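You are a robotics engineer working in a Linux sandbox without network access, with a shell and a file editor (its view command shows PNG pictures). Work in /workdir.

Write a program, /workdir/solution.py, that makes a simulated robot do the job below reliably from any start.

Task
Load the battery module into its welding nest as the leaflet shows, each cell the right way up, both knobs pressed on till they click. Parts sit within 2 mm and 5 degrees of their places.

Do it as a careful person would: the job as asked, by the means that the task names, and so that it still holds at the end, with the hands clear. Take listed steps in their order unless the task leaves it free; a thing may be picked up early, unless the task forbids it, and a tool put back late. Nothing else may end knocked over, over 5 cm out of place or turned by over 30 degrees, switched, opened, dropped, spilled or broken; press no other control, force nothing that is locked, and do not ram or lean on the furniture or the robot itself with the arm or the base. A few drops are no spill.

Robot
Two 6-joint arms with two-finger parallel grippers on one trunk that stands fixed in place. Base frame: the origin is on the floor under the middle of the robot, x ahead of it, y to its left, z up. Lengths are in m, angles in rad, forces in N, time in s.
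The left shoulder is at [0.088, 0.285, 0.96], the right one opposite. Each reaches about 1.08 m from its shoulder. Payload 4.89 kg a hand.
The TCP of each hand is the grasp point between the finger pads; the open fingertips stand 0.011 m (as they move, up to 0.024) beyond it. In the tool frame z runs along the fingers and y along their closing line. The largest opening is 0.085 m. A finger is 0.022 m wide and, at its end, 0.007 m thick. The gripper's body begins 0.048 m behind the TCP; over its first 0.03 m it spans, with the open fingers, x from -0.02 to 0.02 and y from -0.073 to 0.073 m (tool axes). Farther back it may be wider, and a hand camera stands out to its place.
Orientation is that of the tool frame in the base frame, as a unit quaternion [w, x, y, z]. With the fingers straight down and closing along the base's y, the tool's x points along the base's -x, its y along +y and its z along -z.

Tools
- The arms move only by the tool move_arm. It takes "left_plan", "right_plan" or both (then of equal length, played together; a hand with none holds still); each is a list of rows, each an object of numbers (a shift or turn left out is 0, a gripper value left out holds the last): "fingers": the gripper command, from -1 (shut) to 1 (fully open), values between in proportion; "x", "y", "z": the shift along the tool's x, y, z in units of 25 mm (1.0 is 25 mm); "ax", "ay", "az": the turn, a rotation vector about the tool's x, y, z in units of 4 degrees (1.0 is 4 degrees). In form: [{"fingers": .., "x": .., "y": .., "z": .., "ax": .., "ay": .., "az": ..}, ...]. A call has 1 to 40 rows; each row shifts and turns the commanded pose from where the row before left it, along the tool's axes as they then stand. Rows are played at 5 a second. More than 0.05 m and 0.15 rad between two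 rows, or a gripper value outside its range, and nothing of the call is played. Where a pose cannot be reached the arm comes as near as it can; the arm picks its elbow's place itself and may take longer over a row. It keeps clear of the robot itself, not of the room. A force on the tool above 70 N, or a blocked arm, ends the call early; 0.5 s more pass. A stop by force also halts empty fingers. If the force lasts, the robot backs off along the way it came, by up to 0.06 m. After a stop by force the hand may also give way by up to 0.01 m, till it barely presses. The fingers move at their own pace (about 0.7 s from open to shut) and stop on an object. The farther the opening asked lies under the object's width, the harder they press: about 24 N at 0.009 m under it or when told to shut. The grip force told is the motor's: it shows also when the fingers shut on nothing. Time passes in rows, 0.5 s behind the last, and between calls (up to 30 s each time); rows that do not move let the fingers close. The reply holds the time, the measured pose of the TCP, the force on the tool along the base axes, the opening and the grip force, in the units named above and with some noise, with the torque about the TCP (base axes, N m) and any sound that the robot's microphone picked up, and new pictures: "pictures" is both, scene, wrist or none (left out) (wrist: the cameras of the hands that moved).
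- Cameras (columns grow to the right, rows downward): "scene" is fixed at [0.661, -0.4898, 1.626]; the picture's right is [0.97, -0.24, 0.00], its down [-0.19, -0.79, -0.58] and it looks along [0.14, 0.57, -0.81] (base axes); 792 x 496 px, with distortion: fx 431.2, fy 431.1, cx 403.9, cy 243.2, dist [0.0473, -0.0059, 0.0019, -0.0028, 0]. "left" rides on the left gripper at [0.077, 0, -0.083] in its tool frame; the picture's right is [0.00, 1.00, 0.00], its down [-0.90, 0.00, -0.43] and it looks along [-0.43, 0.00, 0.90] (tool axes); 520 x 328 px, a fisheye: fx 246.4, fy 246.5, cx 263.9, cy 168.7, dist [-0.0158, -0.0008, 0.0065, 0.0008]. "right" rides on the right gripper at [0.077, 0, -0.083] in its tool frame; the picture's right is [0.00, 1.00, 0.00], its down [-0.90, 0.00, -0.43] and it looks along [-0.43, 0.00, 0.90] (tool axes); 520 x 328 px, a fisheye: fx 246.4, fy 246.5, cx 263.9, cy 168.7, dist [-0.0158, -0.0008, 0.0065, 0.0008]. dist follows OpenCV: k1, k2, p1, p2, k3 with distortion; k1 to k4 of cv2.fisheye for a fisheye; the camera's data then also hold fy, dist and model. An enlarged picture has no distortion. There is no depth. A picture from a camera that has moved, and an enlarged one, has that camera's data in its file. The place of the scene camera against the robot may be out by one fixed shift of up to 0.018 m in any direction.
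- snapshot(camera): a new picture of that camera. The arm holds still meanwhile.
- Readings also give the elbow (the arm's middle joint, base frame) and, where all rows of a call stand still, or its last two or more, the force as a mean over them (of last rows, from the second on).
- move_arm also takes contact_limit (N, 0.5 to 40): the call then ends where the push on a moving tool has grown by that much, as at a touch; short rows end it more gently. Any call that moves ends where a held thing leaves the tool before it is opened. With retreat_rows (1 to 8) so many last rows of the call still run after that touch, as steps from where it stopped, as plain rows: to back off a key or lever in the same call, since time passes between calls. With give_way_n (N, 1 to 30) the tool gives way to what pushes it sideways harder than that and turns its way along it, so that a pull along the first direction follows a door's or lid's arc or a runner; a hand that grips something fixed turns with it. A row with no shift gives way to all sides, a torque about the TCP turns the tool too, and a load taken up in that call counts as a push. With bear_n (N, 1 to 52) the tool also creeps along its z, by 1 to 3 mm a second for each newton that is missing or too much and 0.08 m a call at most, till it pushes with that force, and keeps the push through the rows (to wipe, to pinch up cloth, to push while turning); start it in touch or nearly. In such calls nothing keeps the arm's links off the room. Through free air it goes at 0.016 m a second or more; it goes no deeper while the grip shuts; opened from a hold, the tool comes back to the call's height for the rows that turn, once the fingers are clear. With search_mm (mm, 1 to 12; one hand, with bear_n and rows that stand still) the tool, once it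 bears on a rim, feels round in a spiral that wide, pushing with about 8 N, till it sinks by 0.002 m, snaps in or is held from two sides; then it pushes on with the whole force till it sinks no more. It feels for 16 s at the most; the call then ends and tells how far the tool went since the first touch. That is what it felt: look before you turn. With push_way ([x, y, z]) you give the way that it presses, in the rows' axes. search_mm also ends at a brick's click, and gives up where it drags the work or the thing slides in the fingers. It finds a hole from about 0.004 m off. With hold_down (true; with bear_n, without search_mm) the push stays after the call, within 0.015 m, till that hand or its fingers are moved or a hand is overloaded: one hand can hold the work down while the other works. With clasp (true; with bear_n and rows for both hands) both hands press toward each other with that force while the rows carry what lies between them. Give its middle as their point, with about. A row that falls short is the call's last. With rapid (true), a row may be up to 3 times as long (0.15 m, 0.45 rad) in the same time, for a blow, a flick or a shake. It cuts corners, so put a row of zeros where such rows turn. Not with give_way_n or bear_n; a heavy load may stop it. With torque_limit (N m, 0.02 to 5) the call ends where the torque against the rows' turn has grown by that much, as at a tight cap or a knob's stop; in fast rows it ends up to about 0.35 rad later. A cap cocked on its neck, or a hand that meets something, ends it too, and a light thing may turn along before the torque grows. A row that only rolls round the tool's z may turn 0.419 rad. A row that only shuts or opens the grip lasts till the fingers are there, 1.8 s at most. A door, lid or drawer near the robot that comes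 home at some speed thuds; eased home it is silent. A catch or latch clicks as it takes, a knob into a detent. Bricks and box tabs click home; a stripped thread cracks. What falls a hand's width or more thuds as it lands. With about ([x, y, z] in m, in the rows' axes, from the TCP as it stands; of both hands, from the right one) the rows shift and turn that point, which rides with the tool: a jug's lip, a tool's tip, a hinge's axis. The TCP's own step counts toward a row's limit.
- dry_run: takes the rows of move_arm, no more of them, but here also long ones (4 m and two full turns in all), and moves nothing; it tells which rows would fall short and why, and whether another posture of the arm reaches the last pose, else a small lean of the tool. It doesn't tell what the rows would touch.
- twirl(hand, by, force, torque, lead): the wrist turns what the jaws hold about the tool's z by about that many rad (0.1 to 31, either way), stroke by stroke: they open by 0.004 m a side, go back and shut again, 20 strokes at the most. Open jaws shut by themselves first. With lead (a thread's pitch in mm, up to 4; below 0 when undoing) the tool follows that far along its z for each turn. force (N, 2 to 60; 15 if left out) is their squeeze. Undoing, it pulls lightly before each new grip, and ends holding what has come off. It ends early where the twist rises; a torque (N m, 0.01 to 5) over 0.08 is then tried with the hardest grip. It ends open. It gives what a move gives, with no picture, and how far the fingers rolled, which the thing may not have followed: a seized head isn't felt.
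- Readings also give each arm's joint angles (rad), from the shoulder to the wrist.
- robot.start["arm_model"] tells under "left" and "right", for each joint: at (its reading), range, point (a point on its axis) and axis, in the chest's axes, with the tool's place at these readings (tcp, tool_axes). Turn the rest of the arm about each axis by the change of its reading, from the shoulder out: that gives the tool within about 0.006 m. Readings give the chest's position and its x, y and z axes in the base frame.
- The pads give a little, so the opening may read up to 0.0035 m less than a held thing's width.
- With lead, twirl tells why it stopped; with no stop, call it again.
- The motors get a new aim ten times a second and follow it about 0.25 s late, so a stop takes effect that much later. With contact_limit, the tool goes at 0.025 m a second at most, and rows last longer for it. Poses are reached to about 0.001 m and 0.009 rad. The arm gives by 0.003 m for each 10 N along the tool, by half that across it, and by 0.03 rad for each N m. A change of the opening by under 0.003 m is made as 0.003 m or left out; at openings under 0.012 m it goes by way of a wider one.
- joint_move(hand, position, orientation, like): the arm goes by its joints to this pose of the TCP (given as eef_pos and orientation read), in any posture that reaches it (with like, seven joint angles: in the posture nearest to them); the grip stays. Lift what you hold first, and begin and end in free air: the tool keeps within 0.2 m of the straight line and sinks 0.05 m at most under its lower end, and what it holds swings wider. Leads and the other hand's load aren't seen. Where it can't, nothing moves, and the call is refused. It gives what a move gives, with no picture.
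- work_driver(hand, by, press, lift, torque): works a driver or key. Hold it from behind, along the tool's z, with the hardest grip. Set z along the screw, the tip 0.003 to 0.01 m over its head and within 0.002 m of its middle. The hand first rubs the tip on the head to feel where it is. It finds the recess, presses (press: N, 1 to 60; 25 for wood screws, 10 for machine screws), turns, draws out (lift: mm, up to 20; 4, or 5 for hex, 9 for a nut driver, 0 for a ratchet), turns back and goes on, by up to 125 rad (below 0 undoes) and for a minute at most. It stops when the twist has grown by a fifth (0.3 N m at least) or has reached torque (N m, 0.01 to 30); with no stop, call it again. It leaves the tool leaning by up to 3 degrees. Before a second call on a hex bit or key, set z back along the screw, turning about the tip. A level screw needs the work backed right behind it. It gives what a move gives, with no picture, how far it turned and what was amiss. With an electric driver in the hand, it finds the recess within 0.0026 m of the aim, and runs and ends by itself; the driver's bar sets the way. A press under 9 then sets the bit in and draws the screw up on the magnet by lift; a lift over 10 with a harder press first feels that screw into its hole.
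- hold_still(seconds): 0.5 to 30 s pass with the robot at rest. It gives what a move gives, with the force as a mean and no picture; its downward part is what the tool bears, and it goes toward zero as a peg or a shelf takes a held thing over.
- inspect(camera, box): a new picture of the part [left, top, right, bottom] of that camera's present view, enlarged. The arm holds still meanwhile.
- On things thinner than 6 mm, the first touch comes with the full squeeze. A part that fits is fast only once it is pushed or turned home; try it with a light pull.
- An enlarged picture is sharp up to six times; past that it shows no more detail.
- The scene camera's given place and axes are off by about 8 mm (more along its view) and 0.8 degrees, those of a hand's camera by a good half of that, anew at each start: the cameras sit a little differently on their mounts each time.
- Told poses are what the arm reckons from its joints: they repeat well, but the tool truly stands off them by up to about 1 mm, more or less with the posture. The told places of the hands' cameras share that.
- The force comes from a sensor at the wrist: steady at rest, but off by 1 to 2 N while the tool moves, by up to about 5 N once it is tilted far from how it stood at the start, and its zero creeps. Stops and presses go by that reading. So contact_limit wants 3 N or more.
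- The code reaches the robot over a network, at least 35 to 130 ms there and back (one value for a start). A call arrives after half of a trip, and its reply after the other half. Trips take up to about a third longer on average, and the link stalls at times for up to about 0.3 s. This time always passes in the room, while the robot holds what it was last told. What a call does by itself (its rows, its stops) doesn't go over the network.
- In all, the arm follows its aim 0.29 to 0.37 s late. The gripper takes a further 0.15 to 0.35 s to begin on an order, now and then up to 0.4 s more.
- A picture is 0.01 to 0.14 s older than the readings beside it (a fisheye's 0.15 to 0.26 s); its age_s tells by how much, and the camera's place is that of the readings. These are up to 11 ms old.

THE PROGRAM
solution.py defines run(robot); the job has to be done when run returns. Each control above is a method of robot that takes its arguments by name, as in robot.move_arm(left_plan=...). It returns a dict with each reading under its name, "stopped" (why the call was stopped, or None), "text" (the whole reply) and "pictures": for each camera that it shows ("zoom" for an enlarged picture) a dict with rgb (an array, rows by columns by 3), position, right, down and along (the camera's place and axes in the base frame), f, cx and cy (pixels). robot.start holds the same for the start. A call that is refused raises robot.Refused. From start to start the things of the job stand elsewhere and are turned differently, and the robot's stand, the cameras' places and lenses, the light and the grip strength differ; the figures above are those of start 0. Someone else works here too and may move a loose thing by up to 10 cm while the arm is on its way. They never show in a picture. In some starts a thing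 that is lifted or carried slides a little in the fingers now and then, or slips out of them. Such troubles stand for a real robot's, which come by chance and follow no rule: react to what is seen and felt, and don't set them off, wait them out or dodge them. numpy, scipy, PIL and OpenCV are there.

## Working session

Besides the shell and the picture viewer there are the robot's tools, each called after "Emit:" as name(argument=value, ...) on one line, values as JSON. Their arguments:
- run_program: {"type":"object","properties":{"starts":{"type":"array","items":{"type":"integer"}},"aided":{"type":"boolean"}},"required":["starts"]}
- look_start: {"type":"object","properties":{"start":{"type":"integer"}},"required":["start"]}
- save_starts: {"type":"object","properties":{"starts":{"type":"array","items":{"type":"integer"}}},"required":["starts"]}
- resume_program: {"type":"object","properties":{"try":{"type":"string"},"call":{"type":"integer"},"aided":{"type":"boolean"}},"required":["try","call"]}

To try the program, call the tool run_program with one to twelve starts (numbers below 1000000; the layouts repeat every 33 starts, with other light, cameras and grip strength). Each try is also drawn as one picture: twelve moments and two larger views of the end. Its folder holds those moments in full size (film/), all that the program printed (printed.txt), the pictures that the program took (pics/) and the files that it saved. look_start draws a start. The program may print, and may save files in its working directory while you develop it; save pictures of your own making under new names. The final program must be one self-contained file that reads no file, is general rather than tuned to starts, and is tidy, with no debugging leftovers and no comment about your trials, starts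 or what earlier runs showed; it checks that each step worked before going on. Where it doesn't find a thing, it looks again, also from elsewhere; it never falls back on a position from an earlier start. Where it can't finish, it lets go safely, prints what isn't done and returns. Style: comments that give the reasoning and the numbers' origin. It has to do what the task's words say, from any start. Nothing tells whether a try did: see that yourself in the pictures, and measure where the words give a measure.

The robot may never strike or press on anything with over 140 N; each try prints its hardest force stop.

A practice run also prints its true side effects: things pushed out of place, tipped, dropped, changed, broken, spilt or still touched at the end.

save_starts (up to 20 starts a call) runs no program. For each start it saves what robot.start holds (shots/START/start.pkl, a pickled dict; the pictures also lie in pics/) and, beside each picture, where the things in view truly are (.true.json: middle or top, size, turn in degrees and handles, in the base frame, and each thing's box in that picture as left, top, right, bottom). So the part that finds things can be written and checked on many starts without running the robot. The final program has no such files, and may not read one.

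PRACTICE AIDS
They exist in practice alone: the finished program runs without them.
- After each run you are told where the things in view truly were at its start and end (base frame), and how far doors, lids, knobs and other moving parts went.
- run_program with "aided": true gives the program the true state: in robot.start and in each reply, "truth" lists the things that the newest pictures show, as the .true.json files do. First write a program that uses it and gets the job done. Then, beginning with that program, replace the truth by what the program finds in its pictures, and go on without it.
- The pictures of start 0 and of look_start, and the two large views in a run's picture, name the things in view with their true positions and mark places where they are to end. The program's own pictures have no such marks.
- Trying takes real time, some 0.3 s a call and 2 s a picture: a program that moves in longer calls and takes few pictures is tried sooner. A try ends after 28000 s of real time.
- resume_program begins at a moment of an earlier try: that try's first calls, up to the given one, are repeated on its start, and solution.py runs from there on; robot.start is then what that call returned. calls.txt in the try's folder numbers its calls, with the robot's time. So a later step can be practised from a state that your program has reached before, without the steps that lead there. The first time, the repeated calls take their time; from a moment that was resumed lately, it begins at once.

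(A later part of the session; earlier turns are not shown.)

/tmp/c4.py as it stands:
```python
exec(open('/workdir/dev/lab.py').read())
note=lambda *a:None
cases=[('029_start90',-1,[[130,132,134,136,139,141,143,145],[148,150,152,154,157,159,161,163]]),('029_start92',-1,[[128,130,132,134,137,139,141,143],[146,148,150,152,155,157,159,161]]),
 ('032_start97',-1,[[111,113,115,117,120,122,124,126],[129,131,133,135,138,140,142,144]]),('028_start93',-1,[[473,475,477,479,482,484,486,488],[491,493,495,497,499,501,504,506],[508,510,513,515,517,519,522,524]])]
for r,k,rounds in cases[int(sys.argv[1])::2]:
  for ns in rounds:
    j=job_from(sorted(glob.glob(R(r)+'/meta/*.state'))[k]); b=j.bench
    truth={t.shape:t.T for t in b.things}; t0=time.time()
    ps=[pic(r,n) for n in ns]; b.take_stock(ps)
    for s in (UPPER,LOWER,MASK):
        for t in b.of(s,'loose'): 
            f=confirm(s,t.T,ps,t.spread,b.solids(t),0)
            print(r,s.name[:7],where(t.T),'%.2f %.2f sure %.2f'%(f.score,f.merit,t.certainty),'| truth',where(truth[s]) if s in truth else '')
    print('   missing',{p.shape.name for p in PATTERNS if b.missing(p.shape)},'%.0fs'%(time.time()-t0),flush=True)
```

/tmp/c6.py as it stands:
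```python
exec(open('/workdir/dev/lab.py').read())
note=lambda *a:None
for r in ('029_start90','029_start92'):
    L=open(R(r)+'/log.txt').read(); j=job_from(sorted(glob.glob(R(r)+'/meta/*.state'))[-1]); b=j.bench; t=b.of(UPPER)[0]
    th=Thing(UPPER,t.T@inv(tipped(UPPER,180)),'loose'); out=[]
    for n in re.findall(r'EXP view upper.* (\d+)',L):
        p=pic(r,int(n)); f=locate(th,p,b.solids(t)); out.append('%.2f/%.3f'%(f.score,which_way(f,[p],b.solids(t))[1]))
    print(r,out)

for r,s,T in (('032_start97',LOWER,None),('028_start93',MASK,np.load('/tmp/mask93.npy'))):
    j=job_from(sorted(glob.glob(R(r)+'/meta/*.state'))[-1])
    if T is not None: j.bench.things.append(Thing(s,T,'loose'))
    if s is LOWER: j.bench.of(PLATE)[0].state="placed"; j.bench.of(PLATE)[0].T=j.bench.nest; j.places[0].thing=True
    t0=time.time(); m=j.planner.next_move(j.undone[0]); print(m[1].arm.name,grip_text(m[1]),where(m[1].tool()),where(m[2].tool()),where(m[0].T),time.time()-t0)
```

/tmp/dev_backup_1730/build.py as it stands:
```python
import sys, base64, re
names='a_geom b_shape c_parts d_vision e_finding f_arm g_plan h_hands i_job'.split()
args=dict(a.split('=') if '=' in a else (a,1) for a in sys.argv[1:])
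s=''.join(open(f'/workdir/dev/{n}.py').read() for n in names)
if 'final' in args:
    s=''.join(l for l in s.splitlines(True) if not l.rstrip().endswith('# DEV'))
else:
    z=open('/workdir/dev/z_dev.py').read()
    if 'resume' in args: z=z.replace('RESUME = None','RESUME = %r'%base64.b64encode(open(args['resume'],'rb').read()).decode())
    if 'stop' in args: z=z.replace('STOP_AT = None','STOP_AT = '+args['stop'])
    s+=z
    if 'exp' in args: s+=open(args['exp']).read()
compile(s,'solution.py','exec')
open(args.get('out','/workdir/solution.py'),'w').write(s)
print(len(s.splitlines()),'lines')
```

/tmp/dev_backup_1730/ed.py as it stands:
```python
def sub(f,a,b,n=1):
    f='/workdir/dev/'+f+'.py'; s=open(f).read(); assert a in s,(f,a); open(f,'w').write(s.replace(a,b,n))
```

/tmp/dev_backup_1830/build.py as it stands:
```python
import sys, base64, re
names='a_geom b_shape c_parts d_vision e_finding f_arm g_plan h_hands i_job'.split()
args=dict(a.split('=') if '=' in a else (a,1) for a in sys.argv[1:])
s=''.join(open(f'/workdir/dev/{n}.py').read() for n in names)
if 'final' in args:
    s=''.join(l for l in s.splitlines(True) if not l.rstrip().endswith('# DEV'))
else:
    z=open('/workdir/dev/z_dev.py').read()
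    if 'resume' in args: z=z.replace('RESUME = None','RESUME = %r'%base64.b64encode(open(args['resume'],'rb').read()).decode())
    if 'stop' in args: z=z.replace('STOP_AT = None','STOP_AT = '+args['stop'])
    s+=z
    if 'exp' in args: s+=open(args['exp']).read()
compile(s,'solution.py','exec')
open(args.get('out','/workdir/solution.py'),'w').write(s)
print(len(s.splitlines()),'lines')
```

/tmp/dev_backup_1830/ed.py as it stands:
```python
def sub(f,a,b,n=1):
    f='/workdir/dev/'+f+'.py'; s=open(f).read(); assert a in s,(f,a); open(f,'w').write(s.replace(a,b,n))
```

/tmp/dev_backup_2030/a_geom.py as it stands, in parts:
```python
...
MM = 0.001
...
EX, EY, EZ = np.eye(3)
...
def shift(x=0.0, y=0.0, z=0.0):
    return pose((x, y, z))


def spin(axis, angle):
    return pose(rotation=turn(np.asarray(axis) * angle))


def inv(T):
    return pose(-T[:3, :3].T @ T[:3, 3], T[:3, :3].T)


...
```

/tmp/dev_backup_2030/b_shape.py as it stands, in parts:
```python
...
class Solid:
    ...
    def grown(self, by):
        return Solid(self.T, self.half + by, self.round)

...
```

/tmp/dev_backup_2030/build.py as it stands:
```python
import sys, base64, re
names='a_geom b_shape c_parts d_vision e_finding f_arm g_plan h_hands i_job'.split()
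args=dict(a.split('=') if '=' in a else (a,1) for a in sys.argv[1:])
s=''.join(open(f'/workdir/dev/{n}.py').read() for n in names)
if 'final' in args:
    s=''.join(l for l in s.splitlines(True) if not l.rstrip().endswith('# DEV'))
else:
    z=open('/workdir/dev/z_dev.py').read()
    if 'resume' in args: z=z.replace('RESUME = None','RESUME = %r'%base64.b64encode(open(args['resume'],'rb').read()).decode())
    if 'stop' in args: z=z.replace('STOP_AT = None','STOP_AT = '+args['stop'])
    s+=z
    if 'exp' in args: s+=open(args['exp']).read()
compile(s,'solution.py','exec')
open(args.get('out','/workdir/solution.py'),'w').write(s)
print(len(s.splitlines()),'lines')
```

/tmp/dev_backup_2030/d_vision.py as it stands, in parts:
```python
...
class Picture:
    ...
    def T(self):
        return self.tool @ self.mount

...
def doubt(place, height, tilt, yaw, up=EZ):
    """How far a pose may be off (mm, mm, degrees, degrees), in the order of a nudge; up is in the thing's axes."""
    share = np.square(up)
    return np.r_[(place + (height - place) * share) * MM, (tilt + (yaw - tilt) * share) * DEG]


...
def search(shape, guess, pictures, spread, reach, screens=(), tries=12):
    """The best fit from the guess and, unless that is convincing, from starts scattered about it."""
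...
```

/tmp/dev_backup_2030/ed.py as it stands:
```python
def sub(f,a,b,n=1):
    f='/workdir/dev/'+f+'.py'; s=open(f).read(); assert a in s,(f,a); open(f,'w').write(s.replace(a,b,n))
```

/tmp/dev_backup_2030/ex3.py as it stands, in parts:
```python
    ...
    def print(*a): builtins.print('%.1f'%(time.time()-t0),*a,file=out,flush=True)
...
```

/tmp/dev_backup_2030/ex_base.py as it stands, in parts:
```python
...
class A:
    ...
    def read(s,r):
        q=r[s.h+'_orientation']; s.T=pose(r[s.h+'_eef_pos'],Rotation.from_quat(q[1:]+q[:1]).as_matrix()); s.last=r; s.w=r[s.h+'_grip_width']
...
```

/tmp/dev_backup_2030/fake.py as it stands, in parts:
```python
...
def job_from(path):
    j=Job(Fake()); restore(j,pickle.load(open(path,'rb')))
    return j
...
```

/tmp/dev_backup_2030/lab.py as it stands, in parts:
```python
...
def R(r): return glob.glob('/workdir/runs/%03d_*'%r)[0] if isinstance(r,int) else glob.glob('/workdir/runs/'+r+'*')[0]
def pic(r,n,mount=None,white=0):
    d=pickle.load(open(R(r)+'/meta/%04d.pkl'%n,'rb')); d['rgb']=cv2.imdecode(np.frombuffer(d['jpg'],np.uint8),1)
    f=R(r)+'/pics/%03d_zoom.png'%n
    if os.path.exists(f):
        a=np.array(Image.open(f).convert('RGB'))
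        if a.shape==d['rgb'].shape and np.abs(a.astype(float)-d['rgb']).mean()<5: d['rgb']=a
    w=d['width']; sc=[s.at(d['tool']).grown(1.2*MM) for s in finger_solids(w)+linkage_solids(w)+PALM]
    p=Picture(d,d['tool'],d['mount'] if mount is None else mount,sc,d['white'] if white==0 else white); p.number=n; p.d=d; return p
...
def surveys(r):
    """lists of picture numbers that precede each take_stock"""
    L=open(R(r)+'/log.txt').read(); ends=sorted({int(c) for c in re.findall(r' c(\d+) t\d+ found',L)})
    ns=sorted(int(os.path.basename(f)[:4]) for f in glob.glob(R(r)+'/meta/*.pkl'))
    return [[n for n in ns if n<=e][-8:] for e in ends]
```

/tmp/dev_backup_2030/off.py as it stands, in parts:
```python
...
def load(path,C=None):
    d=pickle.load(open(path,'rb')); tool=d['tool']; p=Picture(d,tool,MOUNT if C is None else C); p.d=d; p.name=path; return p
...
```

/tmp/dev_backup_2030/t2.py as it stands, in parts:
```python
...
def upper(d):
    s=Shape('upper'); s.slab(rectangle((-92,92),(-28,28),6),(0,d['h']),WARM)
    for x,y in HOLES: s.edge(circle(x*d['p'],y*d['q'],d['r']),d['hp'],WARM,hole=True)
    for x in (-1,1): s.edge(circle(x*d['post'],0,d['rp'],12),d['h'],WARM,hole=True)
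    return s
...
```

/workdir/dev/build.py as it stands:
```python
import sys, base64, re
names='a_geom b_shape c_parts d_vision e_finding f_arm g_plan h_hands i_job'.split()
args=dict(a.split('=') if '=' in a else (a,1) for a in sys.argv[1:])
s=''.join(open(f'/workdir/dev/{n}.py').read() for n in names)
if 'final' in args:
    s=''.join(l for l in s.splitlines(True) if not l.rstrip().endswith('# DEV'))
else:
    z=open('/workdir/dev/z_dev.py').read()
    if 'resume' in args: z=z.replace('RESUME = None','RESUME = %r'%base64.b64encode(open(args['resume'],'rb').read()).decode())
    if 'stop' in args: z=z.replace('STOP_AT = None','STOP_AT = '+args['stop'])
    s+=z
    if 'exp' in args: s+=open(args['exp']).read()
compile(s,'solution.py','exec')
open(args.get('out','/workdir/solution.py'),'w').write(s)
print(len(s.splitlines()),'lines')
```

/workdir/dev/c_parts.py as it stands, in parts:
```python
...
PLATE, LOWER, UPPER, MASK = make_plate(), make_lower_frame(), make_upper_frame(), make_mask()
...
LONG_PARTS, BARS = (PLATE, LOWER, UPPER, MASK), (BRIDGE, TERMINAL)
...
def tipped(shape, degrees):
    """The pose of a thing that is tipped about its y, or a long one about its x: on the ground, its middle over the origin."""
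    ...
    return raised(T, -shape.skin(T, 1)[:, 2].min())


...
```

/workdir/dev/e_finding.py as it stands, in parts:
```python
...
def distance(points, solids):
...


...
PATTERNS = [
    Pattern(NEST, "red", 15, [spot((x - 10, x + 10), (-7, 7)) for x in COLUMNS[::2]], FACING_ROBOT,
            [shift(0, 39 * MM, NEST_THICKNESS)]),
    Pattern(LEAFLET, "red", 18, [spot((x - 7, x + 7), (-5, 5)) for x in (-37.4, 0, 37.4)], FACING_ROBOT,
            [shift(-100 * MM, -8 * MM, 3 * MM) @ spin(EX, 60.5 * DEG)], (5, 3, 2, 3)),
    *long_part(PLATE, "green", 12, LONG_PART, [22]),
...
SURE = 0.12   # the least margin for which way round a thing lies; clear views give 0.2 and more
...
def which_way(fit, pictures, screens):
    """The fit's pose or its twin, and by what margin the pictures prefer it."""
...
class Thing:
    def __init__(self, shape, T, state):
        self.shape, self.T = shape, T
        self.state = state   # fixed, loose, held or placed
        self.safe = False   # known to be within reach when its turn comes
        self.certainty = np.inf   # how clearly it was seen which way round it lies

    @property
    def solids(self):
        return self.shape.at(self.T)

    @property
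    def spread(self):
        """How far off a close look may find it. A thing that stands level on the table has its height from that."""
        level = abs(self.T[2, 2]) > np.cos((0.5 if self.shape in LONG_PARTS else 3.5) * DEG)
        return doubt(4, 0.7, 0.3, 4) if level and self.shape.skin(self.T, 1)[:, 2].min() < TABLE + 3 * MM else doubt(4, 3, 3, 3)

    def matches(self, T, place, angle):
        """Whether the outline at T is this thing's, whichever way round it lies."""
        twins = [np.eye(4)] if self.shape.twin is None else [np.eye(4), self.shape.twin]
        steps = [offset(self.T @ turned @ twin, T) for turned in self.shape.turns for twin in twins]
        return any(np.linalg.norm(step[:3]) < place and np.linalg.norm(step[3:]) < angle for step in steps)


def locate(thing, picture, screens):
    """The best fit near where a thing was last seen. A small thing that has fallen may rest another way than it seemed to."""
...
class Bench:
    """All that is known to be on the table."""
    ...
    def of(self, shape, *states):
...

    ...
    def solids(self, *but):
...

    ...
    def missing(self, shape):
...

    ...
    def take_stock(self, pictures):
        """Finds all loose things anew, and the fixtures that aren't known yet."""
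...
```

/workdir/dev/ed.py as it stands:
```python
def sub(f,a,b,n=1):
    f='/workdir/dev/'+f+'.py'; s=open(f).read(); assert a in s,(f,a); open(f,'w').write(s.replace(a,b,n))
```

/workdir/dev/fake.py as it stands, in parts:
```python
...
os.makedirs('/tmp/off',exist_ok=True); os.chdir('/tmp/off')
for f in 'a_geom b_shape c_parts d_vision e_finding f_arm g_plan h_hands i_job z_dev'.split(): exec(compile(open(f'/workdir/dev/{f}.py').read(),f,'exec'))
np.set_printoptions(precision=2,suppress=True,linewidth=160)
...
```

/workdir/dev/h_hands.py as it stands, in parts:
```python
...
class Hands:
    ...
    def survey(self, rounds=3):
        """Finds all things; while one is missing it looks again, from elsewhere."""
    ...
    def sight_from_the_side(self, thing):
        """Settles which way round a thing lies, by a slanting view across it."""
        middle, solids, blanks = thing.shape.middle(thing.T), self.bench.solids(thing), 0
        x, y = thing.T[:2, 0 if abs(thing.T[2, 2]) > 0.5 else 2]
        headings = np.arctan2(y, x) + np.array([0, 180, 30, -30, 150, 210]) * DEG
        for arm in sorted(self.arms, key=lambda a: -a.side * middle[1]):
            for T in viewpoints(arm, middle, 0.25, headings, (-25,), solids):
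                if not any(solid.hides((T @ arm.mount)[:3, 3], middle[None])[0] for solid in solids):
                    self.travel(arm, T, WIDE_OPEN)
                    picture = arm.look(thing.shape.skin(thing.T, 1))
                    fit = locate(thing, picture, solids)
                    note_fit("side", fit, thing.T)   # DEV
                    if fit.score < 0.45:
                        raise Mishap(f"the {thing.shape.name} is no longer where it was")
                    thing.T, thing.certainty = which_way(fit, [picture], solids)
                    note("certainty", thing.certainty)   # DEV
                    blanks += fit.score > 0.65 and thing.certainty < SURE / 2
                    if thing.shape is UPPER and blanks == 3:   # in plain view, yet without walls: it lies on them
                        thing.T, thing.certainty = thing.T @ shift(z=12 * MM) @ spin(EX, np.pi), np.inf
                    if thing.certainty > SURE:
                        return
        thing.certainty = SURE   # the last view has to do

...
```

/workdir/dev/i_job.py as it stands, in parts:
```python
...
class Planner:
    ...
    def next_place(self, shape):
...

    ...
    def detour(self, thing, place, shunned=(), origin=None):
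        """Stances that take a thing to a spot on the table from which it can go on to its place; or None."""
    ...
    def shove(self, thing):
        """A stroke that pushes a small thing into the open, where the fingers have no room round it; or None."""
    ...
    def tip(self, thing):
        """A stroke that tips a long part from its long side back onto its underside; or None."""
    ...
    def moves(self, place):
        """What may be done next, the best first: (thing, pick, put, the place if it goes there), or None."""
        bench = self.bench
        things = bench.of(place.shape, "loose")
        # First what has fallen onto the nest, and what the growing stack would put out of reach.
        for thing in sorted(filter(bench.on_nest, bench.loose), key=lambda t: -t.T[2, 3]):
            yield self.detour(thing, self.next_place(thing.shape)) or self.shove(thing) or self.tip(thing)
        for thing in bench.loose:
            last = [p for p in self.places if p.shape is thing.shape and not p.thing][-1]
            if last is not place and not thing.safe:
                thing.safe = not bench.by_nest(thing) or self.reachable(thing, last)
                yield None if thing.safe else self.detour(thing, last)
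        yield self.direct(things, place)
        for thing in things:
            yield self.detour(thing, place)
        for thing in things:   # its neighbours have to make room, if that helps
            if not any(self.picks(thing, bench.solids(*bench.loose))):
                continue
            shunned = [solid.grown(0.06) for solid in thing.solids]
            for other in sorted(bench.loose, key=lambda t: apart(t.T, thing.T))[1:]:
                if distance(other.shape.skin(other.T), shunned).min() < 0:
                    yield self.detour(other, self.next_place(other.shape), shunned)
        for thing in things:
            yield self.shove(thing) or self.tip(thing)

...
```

```bash
cd /workdir; export OPENBLAS_NUM_THREADS=1; cat > /tmp/c7.py <<'E'
exec(open('/workdir/dev/lab.py').read())
note=lambda *a:None
FL=shift(z=12*MM)@spin(EX,np.pi)
def both(p,T,solids):
    th=Thing(UPPER,T,'loose'); f=locate(th,p,solids)
    g=search(UPPER,f.T@FL,[p],doubt(4,3,3,3),5.5*MM,solids)
    return '%.2f/%.2f m%.3f dz%.1f'%(f.score,g.score,which_way(f,[p],solids)[1],((g.T@inv(FL))[2,3]-f.T[2,3])/MM)
for r in ('029_start90','029_start92'):
    L=open(R(r)+'/log.txt').read(); j=job_from(sorted(glob.glob(R(r)+'/meta/*.state'))[-1]); b=j.bench; t=b.of(UPPER)[0]
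    print(r,[both(pic(r,int(n)),t.T@inv(tipped(UPPER,180)),b.solids(t)) for n in re.findall(r'EXP view upper.* (\d+)',L)])
for r in sorted(glob.glob('/workdir/runs/02[78]_*')):
    r=os.path.basename(r); out=[]
    for f in sorted(glob.glob(R(r)+'/meta/*_si*.fit')):
        d=pickle.load(open(f,'rb'))
        if d['shape']==UPPER.name and d['pics']:
            out.append(os.path.basename(f)[5:9]+' '+both(pic(r,d['pics'][0]),d['T'],[]))
    print(r,out,flush=True)
E
python3 /tmp/c7.py
```

```text
029_start90 ['0.54/0.76 m0.163 dz-0.5', '0.67/0.84 m0.011 dz0.5', '0.64/0.81 m0.030 dz1.7', '0.82/1.00 m0.001 dz0.8']
029_start92 ['0.52/0.76 m0.070 dz-1.0', '0.68/0.79 m0.014 dz0.4', '0.67/0.79 m0.058 dz0.3', '0.83/1.00 m0.007 dz0.8']
027_start76 ['sigh 0.91/0.96 m0.192 dz1.2']
027_start77 ['sigh 0.92/0.95 m0.246 dz1.2']
027_start78 ['sigh 0.80/0.92 m0.149 dz1.5']
027_start79 ['sigh 0.92/0.94 m0.233 dz1.7']
027_start80 ['sigh 0.91/0.99 m0.266 dz1.0']
027_start81 ['sigh 0.90/0.92 m0.185 dz1.4', 'sigh 0.89/0.92 m0.187 dz1.3']
027_start82 ['sigh 0.92/0.91 m0.243 dz1.3']
027_start83 ['sigh 0.93/0.93 m0.220 dz1.5']
027_start84 ['sigh 0.90/0.93 m0.189 dz1.6']
027_start87 ['sigh 0.90/0.97 m0.253 dz1.2']
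027_start88 ['sigh 0.89/0.90 m0.118 dz1.9']
027_start89 ['sigh 0.94/0.97 m0.215 dz1.3']
028_start69 ['sigh 0.91/0.96 m0.225 dz1.3']
028_start72 ['sigh 0.91/0.96 m0.187 dz1.3']
028_start85 ['sigh 0.92/0.93 m0.228 dz1.4']
028_start86 ['sigh 0.91/0.96 m0.381 dz1.0']
028_start90 ['sigh 0.87/0.95 m0.406 dz1.0']
028_start91 ['side 0.87/1.00 m0.333 dz1.4', 'sigh 0.92/0.92 m0.259 dz1.5']
028_start92 ['side 0.88/1.00 m0.236 dz1.2', 'sigh 0.92/0.95 m0.217 dz1.6']
028_start93 ['side 0.88/1.00 m0.319 dz1.0', 'sigh 0.91/0.94 m0.294 dz1.1', 'sigh 0.92/0.92 m0.295 dz1.1']
028_start94 []
028_start96 ['sigh 0.90/0.94 m0.313 dz1.2']
028_start97 ['sigh 0.92/0.92 m0.240 dz1.3']
028_start98 ['sigh 0.91/0.96 m0.186 dz1.5']
```

```bash
cd /workdir; export OPENBLAS_NUM_THREADS=1; python3 - <<'E'
exec(open('dev/ed.py').read())
sub('h_hands','''                    thing.T, thing.certainty = which_way(fit, [picture], solids)
                    note("certainty", thing.certainty)   # DEV
                    blanks += fit.score > 0.65 and thing.certainty < SURE / 2
''','''                    thing.T, certainty = which_way(fit, [picture], solids)
                    note("certainty", certainty)   # DEV
                    if fit.score < 0.6:   # a poor fit may lay the faint edges on others
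                        continue
                    thing.certainty, blanks = certainty, blanks + (certainty < SURE / 2)
''')
sub('i_job','''        # First what has fallen onto the nest, and what the growing stack would put out of reach.
        for thing in sorted(filter(bench.on_nest, bench.loose), key=lambda t: -t.T[2, 3]):
            yield self.detour(thing, self.next_place(thing.shape)) or self.shove(thing) or self.tip(thing)
''','''        # First what has fallen over or onto the nest, and what the growing stack would put out of reach.
        yield from map(self.tip, bench.loose)
        for thing in sorted(filter(bench.on_nest, bench.loose), key=lambda t: -t.T[2, 3]):
            yield self.detour(thing, self.next_place(thing.shape)) or self.shove(thing)
''')
sub('i_job','''        for thing in things:
            yield self.shove(thing) or self.tip(thing)
''','''        yield from map(self.shove, things)
''')
E
python3 /tmp/c6.py; cat dev/stock.py; (python3 dev/stock.py 027_start76 027_start77 027_start78 027_start79 027_start80 027_start81 027_start82 027_start83 027_start84 027_start87 027_start88 027_start89 > /tmp/s1.txt 2>&1 &  python3 dev/stock.py 028_start69 028_start72 028_start85 028_start86 028_start90 028_start91 028_start92 028_start93 028_start96 028_start97 028_start98 > /tmp/s2.txt 2>&1; wait); cat /tmp/s1.txt /tmp/s2.txt | cut -c1-260
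```

```text
029_start90 ['0.54/0.163', '0.67/0.011', '0.64/0.030', '0.82/0.001']
029_start92 ['0.52/0.070', '0.68/0.014', '0.67/0.058', '0.83/0.007']
left G(-0 36 44) pitch 0 heading 180 open 12 gap 0.0 cost 0.00+0.00 (736.7 434.5 804.0) yaw 179.7 tilt 180.0 (736.3 359.5 804.0) yaw 179.7 tilt 180.0 (736.4 389.9 769.0) yaw 179.7 tilt 91.2 0.029796600341796875
left G(0 16 56) pitch 0 heading 79 open 12 gap 0.0 cost 0.00+0.00 (707.2 155.8 801.3) yaw 79.5 tilt 180.0 (780.9 142.1 801.3) yaw 79.5 tilt 180.0 (743.8 149.0 756.6) yaw -100.4 tilt 55.7 0.02601933479309082
# offline: take_stock on the saved first survey of runs, compared with the truth
exec(open('/workdir/dev/cmp.py').read().split("for r in sorted")[0])
note=lambda *a:None
def compare(j,n):
    worst=(0,''); bad=[]
    for t in truth(n):
        c=[th for th in j.things if th.shape.name==t['name']]
        if not c: bad.append('MISSING '+t['name']); continue
        mid=lambda th:(lambda s:(s.min(0)+s.max(0))/2)(apply(inv(th.T),th.shape.skin(th.T,1)))
        th=min(c,key=lambda th:np.linalg.norm(apply(th.T,mid(th))-t['centre'])); d=np.linalg.norm(apply(th.T,mid(th))-t['centre'])/MM
        worst=max(worst,(d,t['name']))
        per={'upper cell frame':360,'terminal bus bar':360,'bridge bus bar':180,'battery cell':0,'knob':0}.get(t['name'],180)
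        if per:
            e=(yaw_of(th.T)/DEG-t['yaw']+per/2)%per-per/2
            if abs(e)>4 and th.certainty>SURE: bad.append('%s yaw %.0f sure %.2f'%(t['name'],e,th.certainty))
    return 'worst %.1f %s'%worst,bad,[p.shape.name for p in PATTERNS if j.missing(p.shape)]
if sys.argv[0].endswith('stock.py'):
  for r in sys.argv[1:]:
    n=int(r.split('start')[-1]); t=time.time()
    ps=[pic(r,k) for k in surveys(r)[0]]
    b=Bench(); b.take_stock(ps); print(r,*compare(b,n),'%.0fs'%(time.time()-t),flush=True)
    pickle.dump(([(t.shape.name,t.T,t.state,t.certainty) for t in b.things],b.front),open('/workdir/dev/bench/%d.pkl'%n,'wb'))
027_start76 worst 3.1 lower cell frame [] [] 14s
027_start77 worst 1.2 insulating plate [] [] 13s
027_start78 worst 2.0 bridge bus bar [] [] 14s
027_start79 worst 2.2 terminal bus bar [] [] 13s
027_start80 worst 1.7 lower cell frame [] [] 12s
027_start81 worst 2.0 lower cell frame [] [] 15s
027_start82 worst 2.2 upper cell frame [] [] 12s
027_start83 worst 1.5 upper cell frame [] [] 12s
027_start84 worst 2.2 battery cell [] [] 12s
027_start87 worst 1.2 insulating plate [] [] 12s
027_start88 worst 5.5 insulating plate [] [] 13s
027_start89 worst 1.9 lower cell frame [] [] 63s
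028_start69 worst 3.2 terminal bus bar [] [] 22s
028_start72 worst 1.4 bridge bus bar [] [] 14s
028_start85 worst 2.1 upper cell frame [] [] 84s
028_start86 worst 1.4 insulating plate [] [] 27s
028_start90 worst 329.2 terminal bus bar ['terminal bus bar yaw 86 sure inf'] [] 31s
028_start91 worst 4.4 lower cell frame [] [] 14s
028_start92 worst 3.1 battery cell [] [] 13s
028_start93 worst 2.2 upper cell frame [] [] 12s
028_start96 worst 1.9 battery cell [] [] 13s
028_start97 worst 1.4 insulating plate [] [] 14s
028_start98 worst 1.8 lower cell frame [] [] 12s
```

```bash
cd /workdir; export OPENBLAS_NUM_THREADS=1; for r in 028_start90 028_start85 027_start89; do echo == $r; grep -a "found\|MISHAP" runs/$r/log.txt | grep -av "battery" | cut -c1-150 | head -30; done; cat > /tmp/c8.py <<'E'
exec(open('/workdir/dev/lab.py').read())
def note(*a):
    if 'battery' not in a[1]: print('%.0f'%(time.time()-t0),*a)
for r in sys.argv[1:]:
    print(r); t0=time.time()
    ps=[pic(r,k) for k in surveys(r)[0]]
    b=Bench(); b.take_stock(ps)
E
python3 /tmp/c8.py 028_start90 027_start89 > /tmp/s1.txt & python3 /tmp/c8.py 028_start85 > /tmp/s2.txt; wait; cat /tmp/s1.txt /tmp/s2.txt
```

```text
== 028_start90
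  29 c28 t37 found nest (834.5 -39.0 755.0) yaw -90.0 tilt 0.0 score 0.68 merit 0.67 sure inf
  30 c28 t37 found leaflet (1038.0 -68.8 742.1) yaw -93.6 tilt 60.9 score 0.89 merit 0.89 sure inf
  32 c28 t37 found insulating plate (734.8 -309.3 747.4) yaw -90.1 tilt 0.9 score 0.98 merit 0.98 sure inf
  38 c28 t37 found upper cell frame (636.7 -334.8 736.5) yaw 96.2 tilt 5.7 score 0.86 merit 0.80 sure 0.26
  62 c28 t37 found lower cell frame (903.3 -270.5 745.0) yaw -98.4 tilt 1.3 score 0.78 merit 0.72 sure inf
  66 c28 t37 found welding mask (696.7 296.1 739.1) yaw -109.7 tilt 0.3 score 0.99 merit 0.99 sure inf
  66 c28 t37 found cell tray (854.5 236.4 740.0) yaw -89.8 tilt 0.0 score 0.98 merit 0.86
  66 c28 t37 found rails (829.4 -310.4 740.0) yaw -0.1 tilt 0.0 score 0.98 merit 0.70
  70 c28 t37 found bridge bus bar (650.2 -27.9 740.0) yaw 95.9 tilt 0.0 score 0.87 merit 0.87 sure 0.17
  70 c28 t37 found bridge bus bar (929.5 -26.8 739.9) yaw 165.7 tilt 0.0 score 0.83 merit 0.83 sure 0.16
  77 c28 t37 found terminal bus bar (951.4 -176.4 740.0) yaw -164.1 tilt 0.0 score 0.56 merit 0.47 sure 0.61
  80 c28 t37 found knob (716.9 -52.0 740.0) yaw 0.0 tilt 0.1 score 0.96 merit 0.96 sure 0.38
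  80 c28 t37 found knob (690.4 -125.9 740.0) yaw 0.0 tilt 0.0 score 0.67 merit 0.67 sure 0.36
 457 c202 t433 found upper cell frame (637.7 -335.5 739.7) yaw 96.2 tilt 2.0 score 0.87 merit 0.82 sure 0.19
 458 c202 t433 found welding mask (695.2 296.2 739.3) yaw -109.7 tilt 0.4 score 0.96 merit 0.83 sure inf
 465 c202 t433 found bridge bus bar (650.6 -28.7 739.9) yaw 95.7 tilt 0.0 score 0.91 merit 0.91 sure 0.18
 465 c202 t433 found bridge bus bar (712.1 42.5 740.0) yaw 90.0 tilt 0.0 score 0.90 merit 0.90 sure 0.15
 466 c202 t433 found terminal bus bar (951.9 -175.8 740.0) yaw -168.8 tilt 0.0 score 0.85 merit 0.85 sure 0.50
 467 c202 t433 found knob (689.5 -125.3 740.0) yaw -0.0 tilt 0.0 score 0.62 merit 0.62 sure 0.43
 467 c202 t433 found knob (717.7 -52.1 740.0) yaw 0.0 tilt 0.0 score 0.58 merit 0.58 sure 0.35
== 028_start85
  39 c28 t37 found nest (835.9 -39.7 754.9) yaw -90.1 tilt 0.0 score 0.73 merit 0.73 sure inf
  43 c28 t37 found leaflet (1041.3 67.0 742.2) yaw -98.1 tilt 60.6 score 0.99 merit 0.95 sure inf
  49 c28 t37 found insulating plate (735.4 -310.7 748.1) yaw -90.1 tilt 1.1 score 0.99 merit 0.99 sure inf
  54 c28 t37 found upper cell frame (824.2 -344.6 748.6) yaw -99.7 tilt 3.2 score 0.92 merit 0.87 sure 0.19
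 110 c28 t37 found lower cell frame (628.0 -286.6 738.4) yaw -99.4 tilt 0.5 score 0.61 merit 0.56 sure inf
 113 c28 t37 found welding mask (694.6 312.7 739.6) yaw -169.5 tilt 0.3 score 0.79 merit 0.79 sure inf
 114 c28 t37 found cell tray (855.6 235.5 739.7) yaw -90.1 tilt 0.0 score 0.99 merit 0.87
 114 c28 t37 found rails (830.2 -311.8 740.1) yaw -0.1 tilt 0.0 score 0.94 merit 0.70
 117 c28 t37 found bridge bus bar (746.2 -25.0 740.0) yaw 67.5 tilt 0.0 score 1.00 merit 1.00 sure 0.18
 117 c28 t37 found bridge bus bar (942.0 -195.9 739.9) yaw 149.3 tilt 0.0 score 0.91 merit 0.91 sure 0.21
 120 c28 t37 found terminal bus bar (934.0 -71.6 740.0) yaw 126.8 tilt 0.0 score 0.99 merit 0.99 sure 0.15
 121 c28 t37 found knob (709.6 -151.0 740.0) yaw -0.0 tilt 0.0 score 1.00 merit 1.00 sure 0.40
 122 c28 t37 found knob (826.6 -183.0 740.0) yaw 0.0 tilt 0.1 score 0.89 merit 0.89 sure 0.38
 509 c230 t487 found upper cell frame (822.8 -343.5 749.7) yaw -99.8 tilt 0.9 score 0.98 merit 0.98 sure 0.17
 510 c230 t487 found welding mask (693.4 312.7 739.6) yaw -169.8 tilt 0.5 score 0.80 merit 0.80 sure inf
 512 c230 t487 found bridge bus bar (745.3 -25.7 739.9) yaw 67.7 tilt 0.0 score 1.00 merit 1.00 sure 0.18
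 512 c230 t487 found bridge bus bar (941.1 -195.7 739.9) yaw 149.2 tilt 0.0 score 0.93 merit 0.93 sure 0.18
 513 c230 t487 found terminal bus bar (715.2 -99.9 740.0) yaw 89.2 tilt 0.0 score 0.99 merit 0.99 sure 0.00
 513 c230 t487 found knob (826.0 -183.4 740.0) yaw -0.0 tilt 0.1 score 0.89 merit 0.89 sure 0.37
 513 c230 t487 found knob (709.9 -153.3 740.0) yaw -0.0 tilt 0.0 score 0.81 merit 0.81 sure 0.35
== 027_start89
  42 c28 t42 found nest (835.1 -90.2 754.9) yaw -90.0 tilt 0.0 score 0.87 merit 0.86 sure inf
  45 c28 t42 found leaflet (1036.8 -61.4 741.9) yaw -88.4 tilt 61.0 score 0.91 merit 0.91 sure inf
  51 c28 t42 found insulating plate (734.8 -360.1 751.2) yaw -90.2 tilt 1.2 score 0.98 merit 0.98 sure inf
  58 c28 t42 found upper cell frame (826.5 -367.7 750.7) yaw -85.7 tilt 0.6 score 0.95 merit 0.95 sure 0.19
 135 c28 t42 found lower cell frame (1033.6 -389.1 744.3) yaw -166.3 tilt 4.2 score 0.70 merit 0.69 sure inf
 143 c28 t42 found welding mask (685.6 265.5 739.2) yaw -53.8 tilt 0.4 score 1.00 merit 0.98 sure inf
 145 c28 t42 found cell tray (854.6 185.2 739.9) yaw -90.1 tilt 0.0 score 0.80 merit 0.80
 145 c28 t42 found rails (829.4 -360.5 739.8) yaw -0.2 tilt 0.0 score 1.00 merit 0.71
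 154 c28 t42 found bridge bus bar (632.0 -369.1 740.0) yaw 71.5 tilt 0.0 score 1.00 merit 0.89 sure 0.20
 154 c28 t42 found bridge bus bar (922.8 -29.9 740.0) yaw 108.6 tilt 0.0 score 0.84 merit 0.84 sure 0.18
 161 c28 t42 found terminal bus bar (747.8 31.7 740.0) yaw 47.9 tilt 0.0 score 0.83 merit 0.83 sure 0.21
 165 c28 t42 found knob (756.3 -196.1 740.0) yaw -0.0 tilt 0.0 score 0.86 merit 0.69 sure 0.34
 165 c28 t42 found knob (709.6 -227.8 740.0) yaw -0.0 tilt 0.0 score 0.68 merit 0.68 sure 0.31
 280 c47 t121 MISHAP the bridge bus bar slipped out of the fingers
 301 c64 t142 found insulating plate (734.9 -360.0 749.9) yaw -90.0 tilt 1.0 score 0.97 merit 0.95 sure inf
 311 c64 t142 found upper cell frame (826.3 -367.3 750.7) yaw -85.6 tilt 1.5 score 0.85 merit 0.80 sure 0.21
 343 c64 t142 found lower cell frame (1034.0 -388.4 744.7) yaw -166.2 tilt 3.7 score 0.70 merit 0.69 sure inf
 353 c64 t142 found welding mask (683.4 264.6 739.5) yaw -53.9 tilt 0.5 score 0.95 merit 0.71 sure inf
 360 c64 t142 found bridge bus bar (714.0 -80.8 740.0) yaw 88.7 tilt 0.0 score 0.99 merit 0.99 sure 0.20
 360 c64 t142 found bridge bus bar (632.7 -368.8 739.9) yaw 71.5 tilt 0.0 score 0.92 merit 0.92 sure 0.20
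 363 c64 t142 found terminal bus bar (746.6 31.3 740.0) yaw 48.5 tilt 0.0 score 0.85 merit 0.85 sure 0.33
 366 c64 t142 found knob (755.3 -196.3 740.0) yaw -0.0 tilt 0.0 score 0.74 merit 0.74 sure 0.31
 366 c64 t142 found knob (708.4 -227.4 740.0) yaw 0.0 tilt 0.0 score 0.70 merit 0.70 sure 0.33
 489 c98 t243 MISHAP the lower cell frame has slid too far in the fingers
 522 c121 t280 found upper cell frame (826.0 -367.0 750.0) yaw -85.9 tilt 0.9 score 0.94 merit 0.89 sure 0.21
 538 c121 t280 found lower cell frame (633.1 -89.2 736.5) yaw -90.1 tilt 1.1 score 0.66 merit 0.66 sure inf
 540 c121 t280 found welding mask (684.3 265.7 740.2) yaw -54.1 tilt 0.5 score 0.98 merit 0.98 sure inf
 544 c121 t280 found bridge bus bar (632.1 -369.1 740.0) yaw 71.6 tilt 0.0 score 1.00 merit 1.00 sure 0.19
 544 c121 t280 found bridge bus bar (711.9 -80.0 740.0) yaw 88.4 tilt 0.0 score 0.90 merit 0.90 sure 0.17
 545 c121 t280 found terminal bus bar (745.4 31.4 740.0) yaw 48.3 tilt 0.0 score 0.88 merit 0.88 sure 0.17
028_start90
3 found nest (834.6 -39.0 755.0) yaw -90.0 tilt 0.0 score 0.67 merit 0.67 sure inf
4 found leaflet (1038.0 -68.8 742.1) yaw -93.6 tilt 60.9 score 0.90 merit 0.90 sure inf
5 found insulating plate (734.8 -309.8 751.3) yaw -90.1 tilt 1.4 score 0.95 merit 0.95 sure inf
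13 found upper cell frame (637.8 -335.0 738.1) yaw 96.2 tilt 2.6 score 0.87 merit 0.81 sure 0.24
23 found lower cell frame (903.0 -270.3 745.9) yaw -98.5 tilt 1.6 score 0.78 merit 0.72 sure inf
25 found welding mask (696.7 296.1 739.1) yaw -109.7 tilt 0.3 score 0.99 merit 0.99 sure inf
25 found cell tray (854.5 236.4 740.0) yaw -89.8 tilt 0.0 score 0.98 merit 0.86
25 found rails (829.4 -310.4 740.0) yaw -0.1 tilt 0.0 score 0.98 merit 0.70
27 found bridge bus bar (650.3 -28.0 739.9) yaw 95.9 tilt 0.0 score 0.87 merit 0.87 sure 0.16
27 found bridge bus bar (929.5 -26.7 739.9) yaw 165.6 tilt 0.0 score 0.76 merit 0.76 sure 0.16
31 found terminal bus bar (652.0 -38.1 745.3) yaw -84.1 tilt 153.6 score 0.88 merit 0.73 sure inf
32 found knob (716.8 -51.9 740.0) yaw 0.0 tilt 0.1 score 0.95 merit 0.95 sure 0.38
32 found knob (690.4 -125.9 740.0) yaw 0.0 tilt 0.0 score 0.65 merit 0.65 sure 0.34
027_start89
2 found nest (835.1 -90.2 754.9) yaw -90.0 tilt 0.0 score 0.88 merit 0.86 sure inf
2 found leaflet (1036.8 -61.4 741.9) yaw -88.4 tilt 61.1 score 0.91 merit 0.90 sure inf
4 found insulating plate (734.8 -360.2 751.0) yaw -90.2 tilt 1.0 score 0.96 merit 0.96 sure inf
5 found upper cell frame (826.5 -367.6 750.2) yaw -85.7 tilt 0.8 score 0.95 merit 0.95 sure 0.19
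59 found lower cell frame (1033.5 -389.2 744.3) yaw -166.3 tilt 4.2 score 0.71 merit 0.70 sure inf
60 found welding mask (685.6 265.5 739.3) yaw -53.8 tilt 0.4 score 1.00 merit 0.98 sure inf
60 found cell tray (854.6 185.2 739.9) yaw -90.1 tilt 0.0 score 0.80 merit 0.80
61 found rails (829.4 -360.5 739.8) yaw -0.2 tilt 0.0 score 1.00 merit 0.71
62 found bridge bus bar (632.0 -369.1 740.0) yaw 71.4 tilt 0.0 score 1.00 merit 0.89 sure 0.19
62 found bridge bus bar (921.5 -29.6 740.0) yaw 108.7 tilt 0.0 score 0.78 merit 0.78 sure 0.19
64 found terminal bus bar (747.2 31.2 740.0) yaw 48.4 tilt 0.0 score 0.79 merit 0.79 sure 0.21
65 found knob (756.3 -196.1 740.0) yaw -0.0 tilt 0.0 score 0.84 merit 0.67 sure 0.34
65 found knob (709.6 -227.8 740.0) yaw -0.0 tilt 0.0 score 0.66 merit 0.66 sure 0.30
028_start85
2 found nest (835.9 -39.7 754.9) yaw -90.1 tilt 0.0 score 0.73 merit 0.72 sure inf
3 found leaflet (1041.3 67.0 742.2) yaw -98.1 tilt 60.6 score 1.00 merit 0.96 sure inf
4 found insulating plate (735.3 -311.2 750.7) yaw -90.1 tilt 0.8 score 0.98 merit 0.98 sure inf
5 found upper cell frame (824.3 -343.7 748.3) yaw -99.7 tilt 1.2 score 0.94 merit 0.84 sure 0.18
77 found lower cell frame (628.0 -286.6 738.4) yaw -99.4 tilt 0.5 score 0.60 merit 0.55 sure inf
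78 found welding mask (694.6 312.4 739.4) yaw -169.8 tilt 0.3 score 0.88 merit 0.88 sure inf
78 found cell tray (855.6 235.5 739.7) yaw -90.1 tilt 0.0 score 0.99 merit 0.87
78 found rails (830.2 -311.8 740.1) yaw -0.1 tilt 0.0 score 0.94 merit 0.70
80 found bridge bus bar (745.3 -26.9 740.0) yaw 67.6 tilt 0.0 score 0.99 merit 0.99 sure 0.18
80 found bridge bus bar (942.0 -195.9 739.9) yaw 149.3 tilt 0.0 score 0.91 merit 0.91 sure 0.20
81 found terminal bus bar (933.8 -71.8 740.0) yaw 126.9 tilt 0.0 score 0.99 merit 0.99 sure 0.15
82 found knob (709.6 -151.0 740.0) yaw -0.0 tilt 0.0 score 1.00 merit 1.00 sure 0.40
82 found knob (826.6 -183.0 740.0) yaw 0.0 tilt 0.1 score 0.87 merit 0.87 sure 0.38
```

```bash
cd /workdir; export OPENBLAS_NUM_THREADS=1; python3 - <<'E'
exec(open('dev/ed.py').read())
sub('e_finding','''    @property
    def incomplete(self):
        return any(self.missing(pattern.shape) for pattern in PATTERNS)
''','''    def doubtful(self, thing):
        """A bar that seems to lie on another thing of its colour may be no more than that thing's edges."""
        alike = [solid.grown(0.02 * EZ) for t in self.things if t is not thing and t.shape in (*BARS, UPPER) for solid in t.solids]
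        return thing.shape in BARS and distance(thing.T[None, :3, 3], alike)[0] < 0

    @property
    def incomplete(self):
        return any(self.missing(pattern.shape) for pattern in PATTERNS) or any(map(self.doubtful, self.loose))
''')
E
(python3 /tmp/c4.py 0 > /tmp/s1.txt 2>&1 & python3 /tmp/c4.py 1 > /tmp/s2.txt 2>&1; wait); cat /tmp/s1.txt /tmp/s2.txt
```

```text
029_start90 upper c (710.4 357.2 740.0) yaw 44.2 tilt 0.0 0.75 0.70 sure 0.01 | truth (712.5 358.7 756.4) yaw 44.5 tilt 179.9
029_start90 lower c (632.0 -281.7 795.1) yaw -90.1 tilt 178.5 0.88 0.80 sure inf | truth (634.5 -280.0 797.8) yaw -90.1 tilt 180.0
029_start90 welding (712.7 142.7 761.4) yaw -90.2 tilt 178.0 0.77 0.77 sure inf | truth (713.9 141.5 760.2) yaw 89.7 tilt 180.0
   missing set() 105s
029_start90 upper c (711.3 361.0 739.8) yaw 44.3 tilt 4.4 0.77 0.71 sure 0.00 | truth (712.5 358.7 756.4) yaw 44.5 tilt 179.9
029_start90 lower c (634.5 -280.5 795.9) yaw -90.3 tilt 178.9 0.78 0.74 sure inf | truth (634.5 -280.0 797.8) yaw -90.1 tilt 180.0
029_start90 welding (712.9 142.4 761.4) yaw -90.1 tilt 179.1 0.94 0.94 sure inf | truth (713.9 141.5 760.2) yaw 89.7 tilt 180.0
   missing set() 66s
032_start97 upper c (714.5 -40.9 740.1) yaw -89.6 tilt 0.0 0.93 0.93 sure 0.09 | truth (715.1 -40.8 740.1) yaw -89.5 tilt 0.0
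032_start97 lower c (737.0 390.3 766.7) yaw 179.9 tilt 89.8 0.87 0.84 sure inf | truth (736.4 389.9 769.0) yaw 179.7 tilt 91.2
032_start97 welding (635.9 -40.3 739.9) yaw -90.1 tilt 0.0 0.99 0.99 sure inf | truth (636.6 -40.0 739.8) yaw 90.0 tilt 0.0
   missing set() 24s
032_start97 upper c (714.7 -41.2 740.1) yaw -89.5 tilt 0.0 0.85 0.80 sure 0.12 | truth (715.1 -40.8 740.1) yaw -89.5 tilt 0.0
032_start97 lower c (736.4 387.9 780.3) yaw 180.0 tilt 108.2 0.74 0.74 sure inf | truth (736.4 389.9 769.0) yaw 179.7 tilt 91.2
032_start97 welding (636.1 -40.3 740.0) yaw -90.1 tilt 0.0 0.98 0.98 sure inf | truth (636.6 -40.0 739.8) yaw 90.0 tilt 0.0
   missing set() 32s
029_start92 upper c (696.8 316.8 740.0) yaw -134.5 tilt 0.0 0.67 0.63 sure 0.00 | truth (697.3 319.1 756.8) yaw 45.4 tilt 180.0
029_start92 lower c (896.3 399.0 798.7) yaw -45.3 tilt 179.1 0.79 0.75 sure inf | truth (896.4 399.2 798.3) yaw 134.8 tilt 180.0
029_start92 welding (693.6 159.0 759.9) yaw -135.3 tilt 178.0 0.80 0.80 sure inf | truth (695.7 158.4 760.0) yaw -135.2 tilt 180.0
   missing set() 41s
029_start92 upper c (695.2 320.1 744.3) yaw 45.5 tilt 4.0 0.81 0.76 sure 0.01 | truth (697.3 319.1 756.8) yaw 45.4 tilt 180.0
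029_start92 lower c (896.6 398.9 798.1) yaw -45.2 tilt 179.6 0.77 0.74 sure inf | truth (896.4 399.2 798.3) yaw 134.8 tilt 180.0
029_start92 welding (694.2 158.3 761.5) yaw -135.4 tilt 178.9 0.79 0.79 sure inf | truth (695.7 158.4 760.0) yaw -135.2 tilt 180.0
   missing set() 36s
028_start93 welding (743.9 149.3 756.1) yaw -100.5 tilt 55.3 0.76 0.76 sure inf | truth 
   missing set() 9s
   missing {'welding mask'} 35s
028_start93 welding (743.6 149.8 755.7) yaw -100.7 tilt 55.2 0.79 0.79 sure inf | truth 
   missing set() 8s
```

```bash
cd /workdir; cat > dev/x5.py <<'E'

_restore = restore
def restore(job, state=None):
    r = _restore(job, state)
    for t in job.bench.loose: t.certainty = 0
    job.survey()
    return r
E
ls runs/028_start93/meta/*.state | tail -3; ls runs/032_start97/meta/*.state runs/029_start9?/meta/*.state; python3 dev/build.py resume=runs/028_start93/meta/0546.state exp=dev/x5.py
```

```text
runs/028_start93/meta/0850.state
runs/028_start93/meta/0926.state
runs/028_start93/meta/1002.state
runs/029_start90/meta/0163.state
runs/029_start92/meta/0161.state
runs/032_start97/meta/0041.state
runs/032_start97/meta/0144.state
2430 lines
```

Emit:
resume_program(try="028_start93", call=546)

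```text
start 93: the program ran to its end; ended at 1425 s after 98 calls; force stops 0; side effects: none; picture: runs/033_start93/film.png
truly, at the start (base frame, m): insulating plate middle [0.71, -0.329, 0.752], turned -87.0 degrees; lower cell frame middle [1.029, -0.329, 0.774], turned 59.0 degrees; upper cell frame middle [0.85, -0.301, 0.758], turned 90.0 degrees; battery cell middle [0.828, 0.339, 0.775], turned -90.0 degrees; battery cell middle [0.914, 0.367, 0.775], turned -64.0 degrees; battery cell middle [0.828, 0.287, 0.775], turned -90.0 degrees; battery cell middle [0.882, 0.287, 0.775], turned -90.0 degrees; battery cell middle [0.828, 0.235, 0.775], turned -90.0 degrees; battery cell middle [0.882, 0.235, 0.775], turned -90.0 degrees; battery cell middle [0.828, 0.183, 0.775], turned -90.0 degrees; battery cell middle [0.882, 0.183, 0.775], turned -90.0 degrees; battery cell middle [0.831, 0.086, 0.775], turned 109.0 degrees; battery cell middle [0.882, 0.131, 0.775], turned -90.0 degrees; bridge bus bar middle [0.639, -0.088, 0.746], turned -132.0 degrees; bridge bus bar middle [0.654, 0.019, 0.746], turned 57.0 degrees; terminal bus bar middle [0.93, -0.038, 0.746], turned -180.0 degrees
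truly, at the end (base frame, m): insulating plate middle [0.835, -0.04, 0.757], turned 90.0 degrees; lower cell frame middle [0.835, -0.04, 0.788], turned -90.0 degrees; upper cell frame middle [0.835, -0.04, 0.825], turned -90.0 degrees; battery cell middle [0.848, 0.012, 0.794], turned -137.0 degrees; battery cell middle [0.848, -0.014, 0.794], turned -39.0 degrees; battery cell middle [0.848, -0.066, 0.794], turned -12.0 degrees; battery cell middle [0.822, -0.014, 0.794], turned -9.0 degrees; battery cell middle [0.822, 0.012, 0.794], turned -45.0 degrees; battery cell middle [0.822, -0.04, 0.794], turned -114.0 degrees; battery cell middle [0.848, -0.092, 0.794], turned -60.0 degrees; battery cell middle [0.822, -0.066, 0.794], turned -87.0 degrees; battery cell middle [0.848, -0.04, 0.794], turned -146.0 degrees; battery cell middle [0.822, -0.092, 0.794], turned -114.0 degrees; bridge bus bar middle [0.835, 0.0, 0.835], turned -90.0 degrees; bridge bus bar middle [0.835, -0.053, 0.835], turned 90.0 degrees; terminal bus bar middle [0.836, -0.093, 0.835], turned -90.0 degrees
The module is loaded and both knobs have clicked.
```

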